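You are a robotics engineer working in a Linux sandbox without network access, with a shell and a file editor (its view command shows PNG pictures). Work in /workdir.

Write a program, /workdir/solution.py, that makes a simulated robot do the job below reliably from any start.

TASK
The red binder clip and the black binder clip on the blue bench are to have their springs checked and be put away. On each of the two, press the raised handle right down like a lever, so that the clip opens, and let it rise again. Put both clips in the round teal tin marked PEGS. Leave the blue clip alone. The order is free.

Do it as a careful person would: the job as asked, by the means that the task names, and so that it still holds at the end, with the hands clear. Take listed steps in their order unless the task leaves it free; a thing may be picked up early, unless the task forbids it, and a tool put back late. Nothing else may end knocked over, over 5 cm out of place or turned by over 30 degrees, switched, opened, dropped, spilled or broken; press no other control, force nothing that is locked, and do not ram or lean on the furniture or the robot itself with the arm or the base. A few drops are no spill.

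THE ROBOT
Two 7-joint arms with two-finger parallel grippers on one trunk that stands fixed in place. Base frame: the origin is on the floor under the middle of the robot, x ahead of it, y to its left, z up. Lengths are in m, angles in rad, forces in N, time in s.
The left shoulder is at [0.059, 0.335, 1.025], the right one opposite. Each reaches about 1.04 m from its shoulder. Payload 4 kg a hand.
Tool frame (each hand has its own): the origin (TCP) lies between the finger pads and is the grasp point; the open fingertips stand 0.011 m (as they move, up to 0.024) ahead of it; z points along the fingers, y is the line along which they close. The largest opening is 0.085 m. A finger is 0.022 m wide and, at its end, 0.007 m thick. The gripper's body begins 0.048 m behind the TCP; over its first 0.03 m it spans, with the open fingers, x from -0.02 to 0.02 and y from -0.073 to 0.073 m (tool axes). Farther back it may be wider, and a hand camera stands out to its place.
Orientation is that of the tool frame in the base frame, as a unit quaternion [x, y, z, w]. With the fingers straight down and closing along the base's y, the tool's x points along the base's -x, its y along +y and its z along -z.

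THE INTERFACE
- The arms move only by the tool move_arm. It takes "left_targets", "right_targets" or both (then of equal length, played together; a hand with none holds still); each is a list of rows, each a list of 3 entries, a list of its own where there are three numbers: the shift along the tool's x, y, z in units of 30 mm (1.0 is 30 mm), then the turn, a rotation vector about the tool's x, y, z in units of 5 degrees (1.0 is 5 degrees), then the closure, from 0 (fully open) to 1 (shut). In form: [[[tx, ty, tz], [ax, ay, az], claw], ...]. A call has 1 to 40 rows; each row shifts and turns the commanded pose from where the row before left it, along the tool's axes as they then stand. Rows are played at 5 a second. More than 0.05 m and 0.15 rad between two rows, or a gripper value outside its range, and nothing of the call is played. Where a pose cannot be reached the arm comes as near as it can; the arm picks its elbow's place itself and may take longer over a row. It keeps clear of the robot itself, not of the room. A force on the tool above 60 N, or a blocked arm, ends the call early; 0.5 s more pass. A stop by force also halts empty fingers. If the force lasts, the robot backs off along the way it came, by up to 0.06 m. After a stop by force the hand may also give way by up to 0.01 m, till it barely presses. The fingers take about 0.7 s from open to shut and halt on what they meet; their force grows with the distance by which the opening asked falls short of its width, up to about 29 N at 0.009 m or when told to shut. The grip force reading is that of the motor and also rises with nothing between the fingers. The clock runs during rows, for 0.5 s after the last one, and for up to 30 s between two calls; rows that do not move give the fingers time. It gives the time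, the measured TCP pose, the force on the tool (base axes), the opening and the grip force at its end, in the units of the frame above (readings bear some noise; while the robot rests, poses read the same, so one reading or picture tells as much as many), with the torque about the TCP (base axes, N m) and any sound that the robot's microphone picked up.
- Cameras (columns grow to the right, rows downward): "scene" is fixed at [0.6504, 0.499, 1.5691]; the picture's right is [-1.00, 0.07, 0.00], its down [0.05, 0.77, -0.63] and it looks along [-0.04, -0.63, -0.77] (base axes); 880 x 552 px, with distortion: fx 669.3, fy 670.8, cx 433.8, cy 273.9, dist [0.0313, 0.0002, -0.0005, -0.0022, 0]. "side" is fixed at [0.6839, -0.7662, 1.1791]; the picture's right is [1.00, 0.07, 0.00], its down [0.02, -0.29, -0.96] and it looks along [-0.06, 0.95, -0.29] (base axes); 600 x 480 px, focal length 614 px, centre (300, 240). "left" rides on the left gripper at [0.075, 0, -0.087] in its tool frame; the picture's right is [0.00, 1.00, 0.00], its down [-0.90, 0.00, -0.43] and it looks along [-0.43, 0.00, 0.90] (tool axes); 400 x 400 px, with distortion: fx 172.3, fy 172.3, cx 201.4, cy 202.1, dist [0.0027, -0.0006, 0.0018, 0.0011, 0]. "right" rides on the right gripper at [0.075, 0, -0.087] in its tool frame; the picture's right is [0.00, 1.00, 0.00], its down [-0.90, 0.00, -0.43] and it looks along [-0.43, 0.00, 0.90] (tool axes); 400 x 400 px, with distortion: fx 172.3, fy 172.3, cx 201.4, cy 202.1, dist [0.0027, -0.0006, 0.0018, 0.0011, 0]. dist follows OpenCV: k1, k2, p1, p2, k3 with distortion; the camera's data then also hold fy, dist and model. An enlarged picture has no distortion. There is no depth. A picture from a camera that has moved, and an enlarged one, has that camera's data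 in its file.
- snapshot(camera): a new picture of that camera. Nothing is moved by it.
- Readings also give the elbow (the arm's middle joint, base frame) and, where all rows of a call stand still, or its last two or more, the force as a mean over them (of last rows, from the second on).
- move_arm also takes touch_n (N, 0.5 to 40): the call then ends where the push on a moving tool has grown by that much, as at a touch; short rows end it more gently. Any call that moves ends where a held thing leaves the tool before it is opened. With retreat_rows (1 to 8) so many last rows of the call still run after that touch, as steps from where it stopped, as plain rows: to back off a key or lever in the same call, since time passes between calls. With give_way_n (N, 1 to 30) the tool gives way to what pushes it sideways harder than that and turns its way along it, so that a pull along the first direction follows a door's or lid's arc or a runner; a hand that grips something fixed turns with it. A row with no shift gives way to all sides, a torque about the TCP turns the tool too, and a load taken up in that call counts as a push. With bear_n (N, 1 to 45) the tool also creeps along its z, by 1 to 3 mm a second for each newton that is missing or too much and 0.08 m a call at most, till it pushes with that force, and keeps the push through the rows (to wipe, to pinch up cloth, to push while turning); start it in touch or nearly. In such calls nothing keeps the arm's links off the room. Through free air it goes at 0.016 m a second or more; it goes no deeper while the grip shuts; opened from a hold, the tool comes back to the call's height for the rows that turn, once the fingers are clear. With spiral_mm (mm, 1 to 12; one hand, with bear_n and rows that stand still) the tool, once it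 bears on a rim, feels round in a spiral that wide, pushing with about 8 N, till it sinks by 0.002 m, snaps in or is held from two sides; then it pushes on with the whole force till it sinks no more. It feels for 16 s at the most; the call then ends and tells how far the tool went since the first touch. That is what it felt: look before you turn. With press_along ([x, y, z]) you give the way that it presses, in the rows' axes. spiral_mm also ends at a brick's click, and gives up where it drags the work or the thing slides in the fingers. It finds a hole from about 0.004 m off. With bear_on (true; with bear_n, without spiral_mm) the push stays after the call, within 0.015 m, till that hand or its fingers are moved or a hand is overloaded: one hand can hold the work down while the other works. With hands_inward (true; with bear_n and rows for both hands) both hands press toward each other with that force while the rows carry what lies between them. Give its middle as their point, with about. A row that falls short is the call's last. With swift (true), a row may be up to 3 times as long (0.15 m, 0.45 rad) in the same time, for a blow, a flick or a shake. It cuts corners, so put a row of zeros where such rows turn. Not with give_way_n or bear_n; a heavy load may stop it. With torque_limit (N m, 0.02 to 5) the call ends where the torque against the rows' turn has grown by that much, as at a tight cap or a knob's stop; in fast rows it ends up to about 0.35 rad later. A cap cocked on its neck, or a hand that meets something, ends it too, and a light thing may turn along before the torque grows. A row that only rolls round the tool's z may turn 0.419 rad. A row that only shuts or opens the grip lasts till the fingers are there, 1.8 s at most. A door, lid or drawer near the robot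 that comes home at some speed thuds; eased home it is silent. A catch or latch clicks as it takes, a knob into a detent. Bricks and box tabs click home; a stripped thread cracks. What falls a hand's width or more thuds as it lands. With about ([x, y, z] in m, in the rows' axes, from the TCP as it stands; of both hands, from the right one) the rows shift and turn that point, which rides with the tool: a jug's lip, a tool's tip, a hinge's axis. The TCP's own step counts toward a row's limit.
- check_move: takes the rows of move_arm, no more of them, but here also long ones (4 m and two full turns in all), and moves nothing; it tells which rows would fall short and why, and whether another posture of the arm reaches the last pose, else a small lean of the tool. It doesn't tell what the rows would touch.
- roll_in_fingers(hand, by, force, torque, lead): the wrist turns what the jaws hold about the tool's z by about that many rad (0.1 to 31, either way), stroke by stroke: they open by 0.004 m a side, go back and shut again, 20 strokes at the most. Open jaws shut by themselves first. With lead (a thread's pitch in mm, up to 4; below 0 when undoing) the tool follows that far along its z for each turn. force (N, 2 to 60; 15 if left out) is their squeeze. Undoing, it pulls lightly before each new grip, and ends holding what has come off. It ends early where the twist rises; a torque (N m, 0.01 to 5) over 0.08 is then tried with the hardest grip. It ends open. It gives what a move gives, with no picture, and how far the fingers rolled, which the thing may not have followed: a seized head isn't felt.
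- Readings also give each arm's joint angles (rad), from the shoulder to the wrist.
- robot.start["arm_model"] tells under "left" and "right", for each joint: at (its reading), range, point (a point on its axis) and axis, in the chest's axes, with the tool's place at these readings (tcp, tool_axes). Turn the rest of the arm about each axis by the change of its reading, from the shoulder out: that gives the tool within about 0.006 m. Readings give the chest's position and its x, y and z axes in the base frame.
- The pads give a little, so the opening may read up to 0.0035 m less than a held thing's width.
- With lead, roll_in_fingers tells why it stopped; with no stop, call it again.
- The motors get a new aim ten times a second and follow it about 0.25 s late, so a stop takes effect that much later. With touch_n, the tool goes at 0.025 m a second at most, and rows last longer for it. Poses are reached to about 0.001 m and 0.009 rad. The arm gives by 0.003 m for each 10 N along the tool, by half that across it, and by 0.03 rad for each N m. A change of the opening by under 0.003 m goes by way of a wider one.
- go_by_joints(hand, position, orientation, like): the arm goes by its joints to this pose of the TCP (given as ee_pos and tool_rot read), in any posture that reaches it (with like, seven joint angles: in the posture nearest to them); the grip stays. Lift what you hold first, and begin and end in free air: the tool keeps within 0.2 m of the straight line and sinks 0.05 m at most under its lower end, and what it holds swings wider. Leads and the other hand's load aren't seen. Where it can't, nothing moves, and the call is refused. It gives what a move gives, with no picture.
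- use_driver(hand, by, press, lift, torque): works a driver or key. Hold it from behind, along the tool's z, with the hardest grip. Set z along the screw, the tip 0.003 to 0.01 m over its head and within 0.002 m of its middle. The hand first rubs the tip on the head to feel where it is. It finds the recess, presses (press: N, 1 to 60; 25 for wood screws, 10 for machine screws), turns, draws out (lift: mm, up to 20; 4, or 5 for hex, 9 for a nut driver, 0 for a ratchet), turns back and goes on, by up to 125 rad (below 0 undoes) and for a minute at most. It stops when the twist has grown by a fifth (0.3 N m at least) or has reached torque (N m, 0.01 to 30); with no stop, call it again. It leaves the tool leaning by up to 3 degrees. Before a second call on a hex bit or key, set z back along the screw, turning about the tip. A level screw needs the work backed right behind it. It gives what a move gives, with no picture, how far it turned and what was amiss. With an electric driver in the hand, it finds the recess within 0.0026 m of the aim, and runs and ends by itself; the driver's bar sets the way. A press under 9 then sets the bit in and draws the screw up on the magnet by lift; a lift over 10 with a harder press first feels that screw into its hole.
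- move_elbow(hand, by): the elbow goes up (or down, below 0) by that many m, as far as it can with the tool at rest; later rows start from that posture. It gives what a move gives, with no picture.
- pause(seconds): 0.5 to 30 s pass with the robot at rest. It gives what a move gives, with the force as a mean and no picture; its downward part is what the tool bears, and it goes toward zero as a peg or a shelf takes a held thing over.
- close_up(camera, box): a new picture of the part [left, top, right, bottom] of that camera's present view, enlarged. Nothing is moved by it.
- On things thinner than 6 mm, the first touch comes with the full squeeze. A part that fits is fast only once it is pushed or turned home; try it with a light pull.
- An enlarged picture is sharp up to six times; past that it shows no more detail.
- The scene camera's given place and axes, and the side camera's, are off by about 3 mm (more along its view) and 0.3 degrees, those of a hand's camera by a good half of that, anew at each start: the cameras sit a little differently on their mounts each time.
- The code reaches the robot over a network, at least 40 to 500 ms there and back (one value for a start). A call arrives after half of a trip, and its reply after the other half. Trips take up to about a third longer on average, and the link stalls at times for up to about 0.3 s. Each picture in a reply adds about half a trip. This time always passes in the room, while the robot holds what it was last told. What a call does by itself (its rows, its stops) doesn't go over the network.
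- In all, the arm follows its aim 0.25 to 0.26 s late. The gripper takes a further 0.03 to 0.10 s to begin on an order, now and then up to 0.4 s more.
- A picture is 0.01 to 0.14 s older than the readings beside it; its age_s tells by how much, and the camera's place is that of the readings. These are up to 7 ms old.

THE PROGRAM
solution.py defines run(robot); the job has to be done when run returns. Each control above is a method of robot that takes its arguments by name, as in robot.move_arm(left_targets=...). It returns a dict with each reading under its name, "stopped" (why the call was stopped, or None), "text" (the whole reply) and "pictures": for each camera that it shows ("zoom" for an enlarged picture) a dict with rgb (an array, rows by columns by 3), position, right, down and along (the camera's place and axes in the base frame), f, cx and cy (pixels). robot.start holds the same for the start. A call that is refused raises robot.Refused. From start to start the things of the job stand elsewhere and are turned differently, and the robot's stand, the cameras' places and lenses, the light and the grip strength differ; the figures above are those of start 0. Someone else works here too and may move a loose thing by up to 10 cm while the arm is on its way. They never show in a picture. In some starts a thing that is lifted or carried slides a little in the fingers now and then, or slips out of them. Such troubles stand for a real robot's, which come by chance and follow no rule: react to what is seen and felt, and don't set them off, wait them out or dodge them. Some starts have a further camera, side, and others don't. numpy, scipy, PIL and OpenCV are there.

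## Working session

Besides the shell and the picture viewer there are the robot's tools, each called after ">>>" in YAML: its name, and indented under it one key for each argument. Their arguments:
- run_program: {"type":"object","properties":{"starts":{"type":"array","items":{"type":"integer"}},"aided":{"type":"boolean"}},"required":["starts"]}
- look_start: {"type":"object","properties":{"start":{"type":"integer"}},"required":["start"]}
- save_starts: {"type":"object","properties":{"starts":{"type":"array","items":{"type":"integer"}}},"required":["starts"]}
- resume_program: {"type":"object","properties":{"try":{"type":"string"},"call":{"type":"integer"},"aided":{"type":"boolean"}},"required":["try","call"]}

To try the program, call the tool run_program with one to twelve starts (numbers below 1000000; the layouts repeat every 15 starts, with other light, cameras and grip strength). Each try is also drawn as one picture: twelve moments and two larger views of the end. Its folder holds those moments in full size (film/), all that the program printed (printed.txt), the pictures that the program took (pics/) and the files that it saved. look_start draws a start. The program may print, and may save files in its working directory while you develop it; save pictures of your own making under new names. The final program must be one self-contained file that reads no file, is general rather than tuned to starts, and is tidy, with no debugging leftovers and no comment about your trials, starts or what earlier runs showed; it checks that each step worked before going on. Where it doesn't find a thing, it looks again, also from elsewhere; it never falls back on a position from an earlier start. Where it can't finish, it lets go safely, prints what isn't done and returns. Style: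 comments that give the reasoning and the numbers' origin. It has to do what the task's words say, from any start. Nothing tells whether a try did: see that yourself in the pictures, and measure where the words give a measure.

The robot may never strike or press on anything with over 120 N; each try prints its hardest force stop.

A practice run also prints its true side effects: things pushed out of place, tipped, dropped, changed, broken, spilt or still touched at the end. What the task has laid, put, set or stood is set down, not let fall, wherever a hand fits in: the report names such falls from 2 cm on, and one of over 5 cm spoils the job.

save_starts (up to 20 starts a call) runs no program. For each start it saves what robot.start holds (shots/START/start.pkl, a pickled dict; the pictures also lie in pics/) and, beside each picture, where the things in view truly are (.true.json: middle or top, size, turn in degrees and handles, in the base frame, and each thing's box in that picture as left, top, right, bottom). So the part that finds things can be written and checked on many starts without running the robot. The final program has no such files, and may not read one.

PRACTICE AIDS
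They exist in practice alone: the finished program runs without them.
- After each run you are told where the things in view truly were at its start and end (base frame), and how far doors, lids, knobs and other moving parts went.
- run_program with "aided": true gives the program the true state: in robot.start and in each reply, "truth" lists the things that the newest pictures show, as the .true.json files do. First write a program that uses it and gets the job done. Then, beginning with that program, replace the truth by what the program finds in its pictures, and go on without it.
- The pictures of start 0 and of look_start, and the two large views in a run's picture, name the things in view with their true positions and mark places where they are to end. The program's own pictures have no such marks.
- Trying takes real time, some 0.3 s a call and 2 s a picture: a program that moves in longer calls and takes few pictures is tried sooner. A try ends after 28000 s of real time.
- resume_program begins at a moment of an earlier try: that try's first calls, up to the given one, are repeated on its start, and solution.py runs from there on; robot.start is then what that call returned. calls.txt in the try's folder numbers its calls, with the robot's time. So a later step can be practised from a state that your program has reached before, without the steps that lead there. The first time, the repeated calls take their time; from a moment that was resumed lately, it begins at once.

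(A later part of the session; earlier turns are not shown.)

```bash
cd /workdir && cat src/c_find.py src/d_clip.py
```

```text
# ------------------------------------------------------- finding the things

FLAT = 0.015              # the bare cloth's relief is about 0.005, a clip's 0.03 to 0.13
FINE = Grid(np.subtract(WORK_LOW, 0.03), np.add(WORK_HIGH, 0.03), 0.002)


def find_tin(views, level, low=WORK_LOW, high=WORK_HIGH):
    """Middle of the tin and a score from 0 to 1: at the height of its rim every view has
    an edge along the same circle, with no cloth inside."""
    grid = Grid(np.subtract(low, 0.07), np.add(high, 0.07), 0.002)
    x, y = np.mgrid[-35:36, -35:36] * grid.step
    radius, angle = np.hypot(x, y), np.arctan2(y, x)
    ring = np.exp(-0.5 * ((radius - TIN_RADIUS + 0.001) / 0.0012) ** 2)
    ring /= ring.sum()
    disc = (radius < TIN_RADIUS - 0.006) / np.sum(radius < TIN_RADIUS - 0.006)

    def gather(image, kernel):
        return cv2.filter2D(image.astype(np.float32), -1, kernel, borderType=cv2.BORDER_CONSTANT)

    along, across, seen, cloth = np.zeros((4,) + grid.shape)
    for view in views:
        rgb, shown = view.sample(grid.at(level + TIN_HEIGHT))
        dx, dy = np.gradient(blur(np.log(rgb + 15), 0.7), axis=(0, 1))
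        # Edge directions as double angles, all edges above the grain counting alike.
        weight = shown / ((dx * dx + dy * dy).sum(-1) + 0.003)
        along += (dx * dx - dy * dy).sum(-1) * weight
        across += 2 * (dx * dy).sum(-1) * weight
        seen += shown
        cloth += cloth_like(rgb) & shown
    edge = gather(along, ring * np.cos(2 * angle)) + gather(across, ring * np.sin(2 * angle))
    score = edge / (gather(seen, ring) + 0.3) * (1 - gather(cloth, disc) / (gather(seen, disc) + 0.1))
    best = np.unravel_index(score.argmax(), grid.shape)
    return grid.xy[best], score[best]


def median_of(values, seen):
    """The median over the first axis, of the values that were seen."""
    ordered, count = np.sort(np.where(seen, values, np.inf), 0), seen.sum(0, keepdims=True)
    middle = np.take_along_axis(ordered, (count - 1) // 2, 0) + np.take_along_axis(ordered, count // 2, 0)
    return np.where(count > 0, middle / 2, 0)[0].astype(np.float32)


def lightness(rgb):
    """Red, black and dark blue things all lack the cloth's green and blue."""
    return np.log(rgb[..., 1] + rgb[..., 2] + 20)


def relief(views, level):
    """How much the views differ at the height of the bench: print and shadows look the same
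    from everywhere (under FLAT), whatever stands on the bench does not."""
    details, seen = [], []
    for view in views:
        rgb, shown = view.sample(FINE.at(level))
        light = lightness(rgb)
        details.append(blur(light, 1) - cv2.medianBlur((40 * light).astype(np.uint8), 21).astype(np.float32) / 40)
        seen.append(ndimage.minimum_filter(shown, 7))
    common = median_of(np.array(details), np.array(seen))
    # A view may be one cell off, and glare may flatten its contrast.
    high, low = ndimage.maximum_filter(common, 3), ndimage.minimum_filter(common, 3)
    differences = []
    for detail, shown in zip(details, seen):
        gain = blur(detail * common * shown, 15) / (blur(common * common * shown, 15) + 1e-4)
        detail = detail / gain.clip(0.4, 2)
        differences.append(blur(np.maximum(detail - high, low - detail).clip(0), 3))
    return median_of(np.array(differences), np.array(seen))


def isolated(image, half):
    """By how much a spot exceeds every straight stroke through it, `half` cells to each side."""
    ends = np.rint(half * heading(np.arange(8) * np.pi / 8)).astype(int)
    strokes = [cv2.line(np.zeros((2 * half + 1,) * 2, np.uint8), tuple(half - end), tuple(half + end), 1)
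               for end in ends]
    return image - np.max([cv2.morphologyEx(image, cv2.MORPH_OPEN, stroke) for stroke in strokes], 0)


def clip_spots(views, level, rough):
    """Where clips may be, likeliest first: small things that stand by themselves in the
    relief `rough`, with flat bench around, and are dark at half a clip's height."""
    dark, seen = np.zeros((2,) + FINE.shape)
    for view in views:
        rgb, shown = view.sample(FINE.at(level + 0.010))
        dark += np.minimum(isolated(-lightness(blur(rgb, 1)), 10), 1) * shown
        seen += shown
    score = (ndimage.maximum_filter(isolated(np.log(rough + 0.01), 14), 9) + 2 * blur(dark / (seen + 0.7), 1)
             + 2 * blur((rough < FLAT).astype(np.float32), 12))
    inside = np.all((FINE.xy >= WORK_LOW) & (FINE.xy <= WORK_HIGH), -1)
    tops = (score == ndimage.maximum_filter(score, 21)) & inside
    return FINE.xy[tops][np.argsort(-score[tops])]


# ------------------------------------------------------------------ the clip
# Its frame: origin in the middle of the back, x to the mouth, z along the hinge. Sizes are
# read from enlarged pictures (mm): a wedge, and on each face a wire loop that is the handle.

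BODY = np.array([[x, side * y, end * 12.5] for x, y in ((0, 6.2), (20, 1.0))
                 for side in (1, -1) for end in (1, -1)]) / 1000
WIRE = np.array([[18, 1.9, 7.5], [-8, 8.9, 3.3], [-17, 11.3, 6.5],
                 [-17, 11.3, -6.5], [-8, 8.9, -3.3], [18, 1.9, -7.5]]) / 1000
CORE = np.array([0.007, 0, 0])
WEDGE = 15 * DEG
BULK, BULK_RADIUS = np.array([[0.006, 0, 0], [-0.012, 0, 0]]), 0.017       # two balls that enclose it

Clip = collections.namedtuple("Clip", "rest xy yaw")
Sight = collections.namedtuple("Sight", "score clip redness blueness")


def alike(a, b):
    """Whether two fits show the same clip at the same place; each is good to 1.5 mm and 2 degrees."""
    return a.rest == b.rest and np.linalg.norm(a.xy - b.xy) < 0.005 and abs(wrap(a.yaw - b.yaw)) < 9 * DEG


def clip_pose(rest, xy, yaw, level):
    """Pose of a clip whose body's middle is over xy. It is "standing" on a three-cornered
    end, or "lying" on its +y face with the other handle raised."""
    if rest == "standing":
        R, height = np.eye(3), 0.0125
    else:
        R, height = turn([0, WEDGE, 0]) @ turn([-np.pi / 2, 0, 0]), 0.0052
    R = turn(yaw * UP) @ R
    return pose(R, np.append(xy, level + height) - R @ CORE)


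def clip_marks(view, T):
    """What the view should show of a clip at T: for its wires, its outline and its inside,
    pixels, the direction across each (rad) and weights that add up to one."""
    eye = (view.place[:3, 3] - T[:3, 3]) @ T[:3, :3]
    corners = view.project(apply(T, np.vstack([BODY, WIRE, WIRE * [1, -1, 1]])))[0]
    hull = cv2.convexHull(corners[:8].astype(np.float32))[:, 0]

    def along(starts, ends, count):
        steps = ends - starts
        parts = (np.arange(count) + 0.5) / count
        points = (starts[:, None] + steps[:, None] * parts[:, None]).reshape(-1, starts.shape[1])
        return (points, np.repeat(np.arctan2(steps[:, 0], -steps[:, 1]), count),
                np.repeat(np.linalg.norm(steps, axis=1), count))

    wires = [along(corners[k:k + 5], corners[k + 1:k + 6], 6) for k in (8, 14)]
    pixels, normals, weights = (np.concatenate(part) for part in zip(*wires))
    # A wire is hidden where it lies inside the outline and its face is turned away.
    away = np.repeat([(eye - WIRE[0] * [1, s, 1]) @ [np.sin(WEDGE), s * np.cos(WEDGE), 0] < 0 for s in (1, -1)], 30)
    sides = np.roll(hull, -1, 0) - hull
    offsets = pixels[:, None] - hull
    inside = np.all(sides[:, 0] * offsets[..., 1] - sides[:, 1] * offsets[..., 0] > 0, 1)
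    weights = weights * ~(away & inside)
    outline = along(hull, np.roll(hull, -1, 0), 5)
    middle = hull.mean(0)
    inner = np.vstack([middle + share * (hull - middle) for share in (0.35, 0.7)])
    return [(pixels, normals, weights / weights.sum()), (outline[0], outline[1], outline[2] / outline[2].sum()),
            (inner, np.zeros(len(inner)), np.full(len(inner), 1 / len(inner)))]


class Evidence:
    """Maps from 0 to 1 of thin lines, edges (both by direction) and darkness around a spot of a view."""
    DIRECTIONS, SCALE, HALF = 12, 2500, 160      # 2.5 px a mm, 64 mm to each side
    SHARES = (0.5, 0.35, 0.15)                   # the wires tell a clip best from the print

    def __init__(self, view, spot):
        self.view = view
        self.middle = view.project(spot)[0]
        self.zoom = self.SCALE * view.rays(spot)[2] / view.focal[0]
        size = (2 * self.HALF,) * 2
        warp = np.column_stack([self.zoom * np.eye(2), self.HALF - self.zoom * self.middle])
        rgb = cv2.warpAffine(blur(view.rgb, max(0.5, 0.5 / self.zoom)), warp, size, borderMode=cv2.BORDER_REPLICATE)
        image = np.log(rgb + 15)

        def moved(source, by):
            return cv2.warpAffine(source, np.column_stack([np.eye(2), by]), size, borderMode=cv2.BORDER_REPLICATE)

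        lines, edges = [], []
        for angle in np.arange(self.DIRECTIONS) * np.pi / self.DIRECTIONS:
            across, way = heading(angle), heading(angle + np.pi / 2)
            smooth = sum(moved(image, k * way) for k in (-4, -2, 0, 2, 4)) / 5
            # A line differs from both of its sides in the same way, an edge from one side only.
            line = np.max([((smooth - moved(smooth, d * across)) * (smooth - moved(smooth, -d * across))).sum(-1)
                           for d in (2.5, 4.5)], 0).clip(0)
            edge = np.square(moved(smooth, 1.2 * across) - moved(smooth, -1.2 * across)).sum(-1)
            lines.append(np.sqrt(line) / (np.sqrt(line) + 0.3))
            edges.append(np.sqrt(edge) / (np.sqrt(edge) + 0.3))
        light = np.log(rgb[..., 1] + rgb[..., 2] + 20)
        dark = np.clip(np.median(light) - light, 0, 0.8) / 0.8
        # Grain and print answer in all directions; only what stands out from that counts.
        self.maps = [(np.array(m) - 0.7 * np.min(m, 0)).astype(np.float32) for m in (lines, edges)] + [dark[None]]
        self.wide = [ndimage.maximum_filter(m, (1, 5, 5)) for m in self.maps]

    def cells(self, pixels, normals, count):
        return np.rint(normals * count / np.pi).astype(int) % count, (pixels - self.middle) * self.zoom + self.HALF

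    def parts(self, T):
        values = []
        for maps, (pixels, normals, weights) in zip(self.maps, clip_marks(self.view, T)):
            layer, at = self.cells(pixels, normals, len(maps))
            values.append(weights @ ndimage.map_coordinates(maps, [layer, at[:, 1], at[:, 0]], order=1))
        return np.array(values)

    def score(self, T):
        return self.parts(T) @ self.SHARES

    def sweep(self, T, shifts):
        """Rough scores for T moved by each of the level shifts."""
        spot = apply(T, CORE)
        moves = np.rint((self.view.project(spot + shifts)[0] - self.view.project(spot)[0]) * self.zoom).astype(int)
        width, total = 2 * self.HALF, 0
        for maps, share, (pixels, normals, weights) in zip(self.wide, self.SHARES, clip_marks(self.view, T)):
            layer, at = self.cells(pixels, normals, len(maps))
            first = (layer * width + np.rint(at[:, 1]).astype(int)) * width + np.rint(at[:, 0]).astype(int)
            total += share * weights @ maps.take(first[:, None] + moves @ [1, width], mode="clip")
        return total


def fit_clip(view, xy, level, reach=0.025):
    """The clip within `reach` of xy that fits an enlarged view best."""
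    evidence = Evidence(view, np.append(xy, level + 0.01))
    shifts = Grid([-reach] * 2, [reach] * 2, 0.0012).at(0).reshape(-1, 3)
    yaws, unit, results = np.arange(60) * 6 * DEG, np.array([0.001, 0.001, 3 * DEG]), []

    def misfit(step, rest, start):
        x, y, yaw = start + step * unit
        return -evidence.score(clip_pose(rest, [x, y], yaw, level))

    for rest in ("standing", "lying"):
        rough = np.array([evidence.sweep(clip_pose(rest, xy, yaw, level), shifts) for yaw in yaws])
        best = rough.max(1)
        tops = np.flatnonzero(best == ndimage.maximum_filter1d(best, 5, mode="wrap"))
        for k in tops[np.argsort(-best[tops])][:3]:
            start = np.append(xy + shifts[rough[k].argmax(), :2], yaws[k])
            fit = optimize.minimize(misfit, np.zeros(3), (rest, start), "Nelder-Mead", options=dict(
                initial_simplex=np.vstack([-0.4 * np.ones(3), np.eye(3)]), xatol=0.1, fatol=0.002))
            found = start + fit.x * unit
            results.append((-fit.fun, Clip(rest, found[:2], wrap(found[2]))))
    score, clip = max(results, key=lambda result: result[0])
    return Sight(score, clip, *tint(view, clip_pose(*clip, level)))


def redness(rgb):
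    return (rgb[..., 0] - rgb[..., 1]) / (rgb[..., 0] + rgb[..., 1] + 20)


def tint(view, T):
    """How red and how blue the body at T is. Its best-lit tenth tells most; blue is judged
    against the cloth around it, which takes out the light and the camera's cast."""
    hull = cv2.convexHull(np.rint(view.project(apply(T, BODY))[0]).astype(np.int32))
    body = cv2.fillConvexPoly(np.zeros(view.rgb.shape[:2], np.uint8), hull, 1)
    if not body.any():
        return 0.0, 0.0
    rgb = blur(view.rgb, 1)
    cloth = rgb[cloth_like(rgb) & (cv2.dilate(body, np.ones((81, 81), np.uint8)) > body)]
    _, green, blue = np.median(cloth, 0) if len(cloth) > 200 else (0, 115, 135)
    rgb = rgb[body > 0]
    return np.percentile(redness(rgb), 90), np.percentile(rgb[:, 2] / blue - rgb[:, 1] / green, 90)


def colour_of(sight):
    """Limits halfway between the kinds: redness is over 0.15 or under 0, blueness over 0.15 or under 0.1."""
    return "red" if sight.redness > 0.075 else "blue" if sight.blueness > 0.125 else "black"


def by_colour(sights):
    """The clips that were seen, by name. Of two dark ones, the bluer is the blue one in any light."""
    clips = {colour_of(sight): sight.clip for sight in sorted(sights, key=lambda sight: sight.score)}
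    dark = sorted((sight for sight in sights if colour_of(sight) != "red"), key=lambda sight: sight.blueness)
    if len(dark) == 2:
        clips["black"], clips["blue"] = dark[0].clip, dark[1].clip
    return clips


def patch_in_tin(view, tin, level, colour):
    """The area (m^2) of red or black that a view shows on the tin's grey floor."""
    grid, eye, height = Grid(tin - 0.07, tin + 0.07, 0.001), view.place[:3, 3], TIN_FLOOR + 0.008
    rgb, shown = view.sample(grid.at(level + height))
    rgb = blur(rgb, 1)
    at_rim = grid.xy + (eye[:2] - grid.xy) * (TIN_HEIGHT - height) / (eye[2] - level - height)
    for xy in (grid.xy, at_rim):
        shown &= np.linalg.norm(xy - tin, axis=-1) < TIN_RADIUS - 0.004
    patch = (redness(rgb) > 0.15) & shown
    if colour == "black":
        # Darker than the floor to all sides, unlike the wall's shadow, and not the red clip's shadow.
        patch = (isolated(-lightness(rgb), 35) > 0.4) & shown & ~ndimage.maximum_filter(patch, 15)
    return ndimage.binary_opening(patch, iterations=1).sum() * grid.step ** 2
```

```bash
cd /workdir && cat src/e_room.py src/f_plan.py
```

```text
# ------------------------------------------------------- what is in the way

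def disc(cells):
    return cv2.getStructuringElement(cv2.MORPH_ELLIPSE, (cells | 1,) * 2)


def opened(mask, cells):
    """The mask without its parts narrower than so many cells."""
    return cv2.morphologyEx(mask.astype(np.uint8), cv2.MORPH_OPEN, disc(cells), borderType=cv2.BORDER_REPLICATE) > 0


def bare_bench(view, level, tin, grid):
    """The cells of the bench that the view sees with nothing before them."""
    rgb, shown = view.sample(grid.at(level))
    red, green, blue = np.moveaxis(blur(rgb, 0.7), -1, 0)
    cloth = cloth_like(rgb) & shown
    if cloth.sum() < 500:
        return np.zeros(grid.shape, bool)
    # Dark green things come near the cloth's colour, but are greener or darker than its shaded part.
    hue = green / (blue + 1)
    cloth &= (blue > 120) | ((hue < np.percentile(hue[cloth], 30) + 0.07) & (blue > 0.6 * np.percentile(blue[cloth], 20)))
    bare = cloth | ((green > 50) & (green > 1.05 * red) & (green > 1.5 * blue) & shown)
    # Gaps no larger than a flower (30 mm) count as bench; the clips are added by their fits.
    labels, _ = ndimage.label(opened(~bare, 5))
    small = [max(rows.stop - rows.start, cols.stop - cols.start) * grid.step < 0.036
             for rows, cols in ndimage.find_objects(labels)]
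    bare = np.array([True] + small)[labels]
    # The tin's wall has the cloth's colour.
    eye = view.place[:3, 3]
    for height in np.linspace(0, TIN_HEIGHT, 4):
        scale = (eye[2] - level) / (eye[2] - level - height)
        bare &= np.linalg.norm(grid.xy - eye[:2] - (tin - eye[:2]) * scale, axis=-1) > TIN_RADIUS * scale
    return np.pad(opened(bare, 5)[1:-1, 1:-1], 1)


def height_map(views, level, tin, rough):
    """How high things stand over each cell of the work area. Where a view sees the bench,
    nothing is on that ray; a column is solid up to its lowest point that two views find free."""
    grid = Grid(WORK_LOW, WORK_HIGH, 0.004)
    wider = Grid(np.subtract(WORK_LOW, 0.15), np.add(WORK_HIGH, 0.15), 0.002)
    steps = np.arange(0, TALLEST, 0.005)
    free = np.zeros((len(steps),) + grid.shape, int)
    for view in views:
        bare, eye = bare_bench(view, level, tin, wider), view.place[:3, 3]
        for k, height in enumerate(steps[steps < eye[2] - level - 0.05]):
            free[k] += bare[wider.index(eye[:2] + (grid.xy - eye[:2]) / (1 - height / (eye[2] - level)))]
    heights = np.where((free >= 2).any(0), steps[(free >= 2).argmax(0)], TALLEST)
    rough = rough[FINE.index(grid.xy)]
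    # Glare hides the cloth too, but has no relief.
    heights[(ndimage.maximum_filter(rough, 9) < 2 * FLAT) & (heights < 0.06) & (free[0] > 0)] = 0
    # No cloth shows past wide things, so they seem tall. Where no view has cloth over 0.1 m and
    # there is little relief, it is a mat or a sheet; before the first cloth it is the floor.
    low = (cv2.dilate(opened(free[0] == 0, 25).astype(np.uint8), disc(7)) > 0) & ~opened(rough > 3 * FLAT, 7)
    low[:np.argmax((heights == 0).mean(1) > 0.3) + 3] = True
    heights[low] = np.minimum(heights[low], 0.02)
    heights[np.linalg.norm(grid.xy - tin, axis=-1) < TIN_RADIUS + 0.012] = 0
    return grid, cv2.morphologyEx(heights, cv2.MORPH_OPEN, disc(3))


def fingertip(opening):
    """How far the fingertips stand ahead of the TCP: 24 mm shut, 23 half open, 11 open."""
    return 0.024 - 0.013 * (opening / WIDEST) ** 3.5


@functools.lru_cache
def hand_balls(opening):
    """The gripper, its camera and the wrist as balls (x, y, z, radius in the tool frame),
    measured in mm from side views of the hand."""
    w, tip = 500 * opening, 1000 * fingertip(opening)

    def block(xs, ys, zs, radius):
        return [(x, y, z, radius) for x in xs for y in ys for z in zs]

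    def link(xs, start, end, radius):
        return [(x, y, z, radius) for x in xs for y, z in np.linspace(start, end, 6)]

    elbow = (54 + 0.3 * w, -66 - 0.4 * min(w, 25))
    finger = (block((-7.5, 0, 7.5), [w + 3.5], np.linspace(-14, tip - 3.5, 6), 3.5)
              + block((-4.5, 4.5), [w + 10.5], np.linspace(-14, tip - 8.5, 5), 3.5)
              + link((-14, 14), (w + 7, -24), (13, -70), 6)
              + link((-7, 7), (w + 25, -25), elbow, 7)
              + block((-7, 7), [w + 15], [-19], 7) + block((-6, 6), [48], [-82], 9))
    rest = (block((-10, 10), (-32, -11, 11, 32), (-60, -76, -92), 11)
            + [(26 * np.cos(a), 26 * np.sin(a), -112, 13) for a in np.arange(10) * np.pi / 5]
            + block([0], [0], range(-135, -230, -20), 39) + block([0], [0], range(-240, -330, -25), 48)
            + block([-41], (-9, 9), (-91, -109), 13)
            + [(83, 0, -99, 21), (58, 0, -118, 14)] + block((48, 68), (-32, -11, 11, 32), [-150], 15))
    return np.vstack([finger, np.multiply(finger, [1, -1, 1, 1]), rest]) / 1000


def clip_balls(T):
    """The corners of a clip at T, as balls."""
    return np.column_stack([apply(T, np.vstack([BODY, WIRE, WIRE * [1, -1, 1]])), np.zeros(20)])


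def lowest(poses, balls):
    return (poses[..., 2, :3] @ balls[:, :3].T - balls[:, 3]).min(-1) + poses[..., 2, 3]


class Room:
    """What stands on the bench: the tin and the clips by their shapes, the rest by its height."""

    def __init__(self, views, level, tin):
        self.level, self.tin, self.clips = level, tin, {}
        self.rough = relief(views, level)
        self.grid, self.heights = height_map(views, level, tin, self.rough)
        self.forget_clips()

    def forget_clips(self):
        """Takes the traces of the known clips out of the maps, since those are going to move."""
        for clip in self.clips.values():
            self.heights[(np.linalg.norm(self.grid.xy - clip.xy, axis=-1) < 0.028) & (self.heights < 0.06)] = 0
            self.rough[np.linalg.norm(FINE.xy - clip.xy, axis=-1) < 0.035] = 0
        self.flat_around = ndimage.distance_transform_edt(self.rough < 2 * FLAT) * FINE.step
        solid = np.arange(0.002, TALLEST + 0.08, self.grid.step) < self.heights[..., None]
        self.distance = ((ndimage.distance_transform_edt(~solid) - 0.5) * self.grid.step).astype(np.float32)

    def gaps(self, points, but=None):
        """Distance from points to the nearest thing, the bench and the clip `but` aside."""
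        up = points[..., 2] - self.level
        layer = np.clip((up / self.grid.step).astype(int), 0, self.distance.shape[2] - 1)
        gap = self.distance[self.grid.index(points) + (layer,)]
        # Nothing is known of what stands to the sides of the work area.
        gap = np.minimum(gap, np.minimum(points[..., 1] - WORK_LOW[1], WORK_HIGH[1] - points[..., 1]))
        from_wall = np.linalg.norm(points[..., :2] - self.tin, axis=-1) - TIN_RADIUS + 0.001
        gap = np.minimum(gap, np.hypot(from_wall, np.maximum(up - TIN_HEIGHT, 0)) - 0.001)
        for colour, clip in self.clips.items():
            if colour != but:
                for middle in apply(clip_pose(*clip, self.level), BULK):
                    gap = np.minimum(gap, np.linalg.norm(points - middle, axis=-1) - BULK_RADIUS)
        return gap

    def clearance(self, poses, balls, but=None):
        """The least gap of the balls, for each tool pose."""
        points = balls[:, :3] @ np.swapaxes(poses[..., :3, :3], -1, -2) + poses[..., None, :3, 3]
        return (self.gaps(points, but) - balls[:, 3]).min(-1)

    def in_sight(self, eye, spot, but=None):
        line = spot + (eye - spot) * np.linspace(0.1, 1, 60)[:, None]
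        return self.gaps(line, but).min() > 0.012


# ------------------------------------------------------------------ planning

HOVER = 0.07              # from this far back the clip lies on the hand camera's axis
# A clip is taken by its handles' ends: a standing one across both, a lying one across the raised one.
WIDTH = {"standing": 0.023, "lying": 0.017}
STRADDLE = 0.038
LET_GO = {"standing": 0.034, "lying": 0.024}
PITCHES, ROLLS = range(-40, 41, 10), (0, -6, 6, -12, 12, -18, 18, -24, 24)
LEAST_GAP = 0.003

Option = collections.namedtuple("Option", "cost side pose")


def strain(side, poses, stretch=STRETCH):
    """A small cost for poses that the arm reaches, and infinity for the others."""
    wrist = backed(poses, WRIST)[..., :3, 3]
    twist, lean = twist_and_lean(poses)
    outward = bearing(side, wrist)
    # The last joint turns 175 degrees each way from outward; the wrist bends 117 degrees inward.
    twisted = np.abs(wrap(twist - outward))
    arm = np.linalg.norm(wrist - SHOULDER[side], axis=-1)
    fits = (FOLDED < arm) & (arm < stretch) & (twisted < 145 * DEG) & (np.sum(lean * heading(outward), -1) > -18 * DEG)
    return np.where(fits, 0.2 * twisted, np.inf)


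def crowding(gap, wanted=0.02):
    return np.where(gap >= LEAST_GAP, 4 * np.square(np.maximum(1 - gap / wanted, 0)), np.inf)


def ranked(room, poses, costs, balls, but, stretch=STRETCH):
    """The poses that an arm reaches with a free way in along the fingers, best first.
    `costs` has the poses' own costs for each arm that may be used."""
    options = []
    for side in costs:
        total = costs[side] + strain(side, poses, stretch)
        keep = np.flatnonzero(np.isfinite(total))
        if len(keep):
            way = np.array([backed(poses[keep], by) for by in (0, HOVER / 3, 2 * HOVER / 3, HOVER)])
            total = total[keep] + crowding(room.clearance(way, balls, but).min(0))
            options += [Option(cost, side, T) for cost, T in zip(total, poses[keep]) if np.isfinite(cost)]
    return sorted(options, key=lambda option: option.cost)


@functools.lru_cache
def grips(rest):
    """Tool poses that hold a clip which rests at the origin and points along x, and their costs."""
    T, width = clip_pose(rest, (0, 0), 0, 0), WIDTH[rest]
    spot = apply(T, np.array([-0.016, 0, 0] if rest == "standing" else [-0.018, -0.0115, 0]))
    poses, costs = [], []
    for flip, pitch, roll in itertools.product((0, np.pi), PITCHES, ROLLS):
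        R = turn([roll * DEG, 0, 0]) @ tool_rotation(flip, [pitch * DEG, 0])
        # The pads reach 7 mm past a raised handle, and down to 8 mm over the bench at a standing clip.
        G = backed(pose(R, spot), fingertip(width) - 0.007)
        spare = lowest(G, hand_balls(width)) - 0.008 if rest == "standing" else 0
        # Rolled, the upper finger has to go deeper to meet its side, but the lower one to stay off the bench.
        spare += width * abs(np.sin(roll * DEG)) * (1 if rest == "standing" else 0.5)
        poses.append(backed(G, min(spare, lowest(G, hand_balls(STRADDLE)) - 0.0015) / R[2, 2]))
        costs.append((pitch / 30) ** 2 + (roll / 9) ** 2)
    return np.array(poses), np.array(costs)


def placed(clip, level):
    """From a clip that rests at the origin and points along x to this one."""
    return pose(turn(clip.yaw * UP), np.append(clip.xy, level))


def grip_options(room, colour, clip, further=None, stretch=STRETCH):
    """`further` has, for each arm and grip, the cost of what is to be done with it."""
    poses, costs = grips(clip.rest)
    costs = {side: costs + (further[side] if further else 0) for side in SHOULDER}
    return ranked(room, placed(clip, room.level) @ poses, costs, hand_balls(STRADDLE), colour, stretch)


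def in_hand(grip, clip, level):
    """The clip's pose in the tool frame; the pads square it up as they shut."""
    held = np.linalg.inv(grip) @ clip_pose(*clip, level)
    across = held[:3, 1 if clip.rest == "standing" else 2]
    held[:3, :3] = turn(np.cross(across, [0, np.sign(across[1]), 0])) @ held[:3, :3]
    return held


@functools.lru_cache
def presses():
    """Shut fingertips on the raised handle's end, for a clip that lies at the origin. Their
    end face slopes down to the tail, so that it stays on the lever's end all the way."""
    # The pads' rounded ends meet the wire 1.9 mm sooner than their nominal length says.
    end = apply(clip_pose("lying", (0, 0), 0, 0), np.array([-0.017, -0.0118, 0])) + 0.0019 * UP
    ways = list(itertools.product((-np.pi / 2, np.pi / 2), (4, 9, 14)))
    return (np.array([backed(pose(tool_rotation(twist, [tilt * DEG, 0]), end), fingertip(0)) for twist, tilt in ways]),
            np.array([(tilt - 4) / 3 for _, tilt in ways]))


def press_options(room, colour, clip, stretch=STRETCH):
    poses, costs = presses()
    return ranked(room, placed(clip, room.level) @ poses, dict.fromkeys(SHOULDER, costs), hand_balls(0.0), colour, stretch)


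def release(held, rest):
    """Tool pose that lets a held clip come to lie at the origin, pointing along x."""
    if rest == "lying":
        return clip_pose("lying", (0, 0), 0, 0.0005) @ np.linalg.inv(held)
    # A standing clip tips over at 26 degrees. Rolled by 40, mouth down, with the lower finger
    # just off the bench, it settles on its face about 11 mm to that side.
    T = pose(turn([0, 12 * DEG, 0]) @ turn([-40 * DEG, 0, 0]), [-CORE[0], -0.003, 0]) @ np.linalg.inv(held)
    return shifted(T, (0.0025 - lowest(T, np.vstack([hand_balls(LET_GO[rest]), clip_balls(held)]))) * UP)


def way_out(T, yaw, rest):
    """After a release: a standing clip's handle rests on the lower finger till that is drawn off the tail."""
    if rest == "lying":
        return [backed(T, HOVER)]
    off = shifted(T, np.append(-0.03 * heading(yaw), 0.004))
    return [off, shifted(off, 0.05 * UP)]


def bench_spots(room, spots, but):
    """For spots on the bench: the gap to the nearest thing, the distance from the nearer
    shoulder, and a cost that is nought where there is room to work within easy reach."""
    gaps = np.minimum(room.gaps(spots, but), np.linalg.norm(spots[..., :2] - room.tin, axis=-1) - TIN_RADIUS)
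    gaps = np.minimum(gaps, room.flat_around[FINE.index(spots)] + 0.005)
    far = np.min([np.linalg.norm((spots - shoulder)[..., :2], axis=-1) for shoulder in SHOULDER.values()], 0)
    return gaps, far, 40 * np.maximum(0.08 - gaps, 0) + 20 * np.maximum(far - 0.7, 0)


def plan_drag(room, colour, clip):
    """For a clip that no grip reaches: options for shut fingertips on its top, and the shift
    that draws it along a free lane toward a better place."""
    lanes = np.column_stack([0.06 * heading(np.arange(12) * 30 * DEG), np.zeros(12)])
    along = np.append(clip.xy, room.level + 0.002) + lanes * np.linspace(0, 1, 5)[:, None, None]
    gaps, _, costs = bench_spots(room, along, colour)
    shift = lanes[np.argmin(costs[-1] + 100 * (gaps.min(0) < min(gaps[0, 0] - 0.002, 0.025)))]
    top, balls = np.append(clip.xy, room.level + (0.025 if clip.rest == "standing" else 0.012)), hand_balls(0.0)
    poses, costs = [], []
    for twist, toward, tilt in itertools.product(range(-90, 91, 30), range(-75, 76, 25), range(0, 50, 8)):
        R = tool_rotation(twist * DEG, tilt * DEG * heading(toward * DEG))
        # A leaning fingertip touches with its lowest edge or corner.
        points = balls[:, :3] @ R.T - balls[:, 3:] * UP
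        poses.append(pose(R, top - points[points[:, 2] < points[:, 2].min() + 0.002].mean(0)))
        costs.append(tilt / 20)
    ends = shifted(np.array(poses), shift)
    costs += crowding(room.clearance(ends, balls, colour))
    return ranked(room, np.array(poses), {side: costs + strain(side, ends) for side in SHOULDER}, balls, colour), shift


def plan_laying(room, colour, clip, choices, to_tin):
    """One of the choices (grip option, clip's pose in that hand) and a free spot to lay the clip,
    where it can be pressed and then picked up for the tin: (grip option, clip as it will lie)."""
    releases = [release(held, clip.rest) for _, held in choices]
    spots = Grid(WORK_LOW, WORK_HIGH, 0.015).at(room.level + 0.002).reshape(-1, 3)
    gaps, far, costs = bench_spots(room, spots, colour)
    costs += 8 * np.linalg.norm(spots[:, :2] - clip.xy, axis=1)
    good = np.flatnonzero((gaps > 0.04) & (far < 0.79))
    best = (np.inf, None)
    for k in good[np.argsort(costs[good])]:
        for yaw in np.arange(12) * 30 * DEG:
            if costs[k] + choices[0][0].cost + 1.5 > best[0]:
                return best[1]
            lying, cost = Clip("lying", spots[k, :2], yaw), costs[k]
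            # It lands some mm off, so these two keep 0.012 m of reach in hand.
            options = press_options(room, colour, lying, STRETCH - 0.012)
            options = options[:1] and options[:1] + grip_options(room, colour, lying, to_tin, STRETCH - 0.012)[:1]
            if len(options) < 2:
                continue
            cost += options[0].cost + options[1].cost
            for (grip, held), T in zip(choices, releases):
                T = placed(lying, room.level) @ T
                way = np.array([shifted(T, 0.03 * UP), T] + way_out(T, yaw, clip.rest))
                total = cost + grip.cost + strain(grip.side, way).max()
                if total < best[0]:
                    balls = np.vstack([hand_balls(LET_GO[clip.rest]), clip_balls(held)])
                    total += crowding(room.clearance(way, balls, colour).min(), 0.03)
                    best = min(best, (total, (grip, lying)), key=lambda choice: choice[0])
    return best[1]


def tin_poses(room, side):
    """How deep the empty hand gets into the tin, for each lean and each spot of its fingertips.
    A far tin needs a leaning hand, which the rim keeps from the floor."""
    outward, balls = bearing(side, room.tin), hand_balls(LET_GO["lying"])
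    offsets = Grid((-0.04, -0.04), (0.041, 0.041), 0.008).at(0).reshape(-1, 3) @ turn(outward * UP).T
    tips = np.append(room.tin, room.level) + offsets[np.linalg.norm(offsets, axis=1) < 0.041]
    poses = np.vstack([backed(pose(tool_rotation(outward + twist * DEG, tilt * DEG * heading(outward)), tips),
                              fingertip(LET_GO["lying"])) for twist in (0, -60, 60) for tilt in range(0, 55, 3)])
    poses = shifted(poses, (room.level + TIN_FLOOR + 0.004 - lowest(poses, balls))[:, None] * UP)
    poses, found = poses[np.isfinite(strain(side, poses, STRETCH + 0.005))], []
    for _ in range(12):
        free = room.clearance(poses, balls) > 0.006
        found.append(poses[free])
        poses = shifted(poses[~free], 0.003 * UP)
    return np.vstack(found)


def tin_costs(room, side, poses, held, taken):
    """The poses raised till the held clip and the fingertips clear the tin's floor and the other
    clip (`taken`: its balls, from the tin's middle), and their costs: it is to fall as little as can be."""
    middle, fingers = np.append(room.tin, room.level + TIN_FLOOR), hand_balls(LET_GO["lying"])
    balls = np.vstack([clip_balls(held), fingers[fingers[:, 2] > 0.01]])
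    points = balls[:, :3] @ poses[:, :3, :3].swapaxes(1, 2) + poses[:, None, :3, 3] - middle
    floor = np.zeros(points.shape[:2])
    for ball in taken:
        inside = (BULK_RADIUS + 0.002) ** 2 - np.square(points[..., :2] - ball[:2]).sum(-1)
        floor = np.maximum(floor, (inside > 0) * (ball[2] + np.sqrt(inside.clip(0))))
    poses = shifted(poses, (floor + 0.0015 + balls[:, 3] - points[..., 2]).max(-1).clip(0)[:, None] * UP)
    core = poses[:, :3, :3] @ apply(held, CORE) + poses[:, :3, 3] - middle
    # The first clip goes to the far half, which leaves the near half and the way in for the second.
    aim, pull = (np.zeros(2), 10) if len(taken) else (0.028 * heading(bearing(side, room.tin)), 80)
    costs = 200 * core[:, 2] + pull * np.linalg.norm(core[:, :2] - aim, axis=1) + 4 * (1 + poses[:, 2, 2])
    fits = (np.linalg.norm(points[..., :2], axis=-1).max(-1) < TIN_RADIUS - 0.008) & (core[:, 2] < 0.045)
    return poses, np.where(fits, costs + strain(side, poses, STRETCH + 0.005), np.inf)


def costs_to_tin(room, poses, taken):
    """For each arm and each grip of a lying clip, what its best release in the tin costs."""
    helds = [in_hand(grip, Clip("lying", np.zeros(2), 0.0), 0) for grip in grips("lying")[0][::len(ROLLS)]]
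    costs = {side: np.array([tin_costs(room, side, poses[side], held, taken)[1].min(initial=np.inf) for held in helds])
             for side in poses}
    least = min(cost.min() for cost in costs.values())
    return {side: np.repeat(cost - (least if np.isfinite(least) else 0), len(ROLLS)) for side, cost in costs.items()}


def path(side, A, B, step=0.035, turn_step=0.12):
    """Poses from A (left out) to B. The wrist turns the way round that its last joint allows,
    and what lies beyond the arm's reach on the way is drawn in."""
    ends = []
    for T in (A, B):
        twist, lean = twist_and_lean(T)
        outward = bearing(side, backed(T, WRIST)[:3, 3])
        ends.append(np.concatenate([T[:3, 3], [outward + wrap(twist - outward)], lean]))
    change = ends[1] - ends[0]
    count = max(np.linalg.norm(change[:3]) / step, (abs(change[3]) + np.linalg.norm(change[4:])) / turn_step, 1)
    values = np.linspace(ends[0], ends[1], int(np.ceil(count)) + 1)[1:]
    return np.array([drawn_in(side, pose(tool_rotation(v[3], v[4:]), v[:3]), STRETCH + 0.007) for v in values])


def drawn_in(side, T, stretch):
    arm = backed(T, WRIST)[:3, 3] - SHOULDER[side]
    level = np.hypot(arm[0], arm[1])
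    return shifted(T, np.append(arm[:2], 0) * min(np.sqrt(max(stretch ** 2 - arm[2] ** 2, 0)) / level - 1, 0))


def route(room, side, A, B, balls):
    """Corners of the lowest way from A to B that keeps clear of everything, or None."""
    ends = room.clearance(np.array([A, B]), balls).min()
    floor = min(lowest(np.array([A, B]), balls).min() - 0.004, room.level + 0.02)
    for wanted in (0.025, 0.012, LEAST_GAP):
        for rise, along in itertools.product(np.arange(0, 0.28, 0.03), (0, 1)):
            corners = []
            for T in (A, B):
                more = max(min(A[2, 3], B[2, 3]) + rise - T[2, 3], 0)
                raised = backed(T, more / max(-T[2, 2], 0.5)) if along else shifted(T, more * UP)
                corners.append(drawn_in(side, raised, STRETCH) if more else T)
            corners = [A] + corners + [B]
            way = np.vstack([path(side, a, b, 0.008, 0.06) for a, b in zip(corners, corners[1:])])
            # Near its ends a way can be no freer than they are.
            from_ends = np.min([np.linalg.norm(way[:, :3, 3] - T[:3, 3], axis=1) for T in (A, B)], 0)
            if (lowest(way, balls).min() > floor
                    and np.all(room.clearance(way, balls) > np.minimum(wanted, ends - 0.003 + 0.15 * from_ends))):
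                return corners[1:]
    return None


def viewpoints(room, spot):
    """Poses above everything from which a hand camera sees the spot, nearest arm first."""
    spot, options = np.append(spot, room.level + 0.01), []
    for side, twist, tilt in itertools.product(SHOULDER, (0, -60, 60), (10, 25, 40, 55)):
        outward = bearing(side, spot)
        R = tool_rotation(outward + twist * DEG, tilt * DEG * heading(outward))
        sight = R @ [-np.sin(14 * DEG), 0, np.cos(14 * DEG)]       # clear of the fingertips in the picture
        T = pose(R, spot - R @ CAMERA)
        T = shifted(T, sight * (room.level + TALLEST + 0.04 - lowest(T, hand_balls(WIDEST))) / sight[2])
        cost = strain(side, T, STRETCH - 0.01) + tilt / 40 + 3 * np.linalg.norm(spot - SHOULDER[side])
        if np.isfinite(cost) and abs(T[1, 3]) < 0.33:
            hidden = not room.in_sight(apply(T, CAMERA), spot)
            options.append(Option(cost + 5 * hidden, side, T))
    return sorted(options, key=lambda option: option.cost)
```

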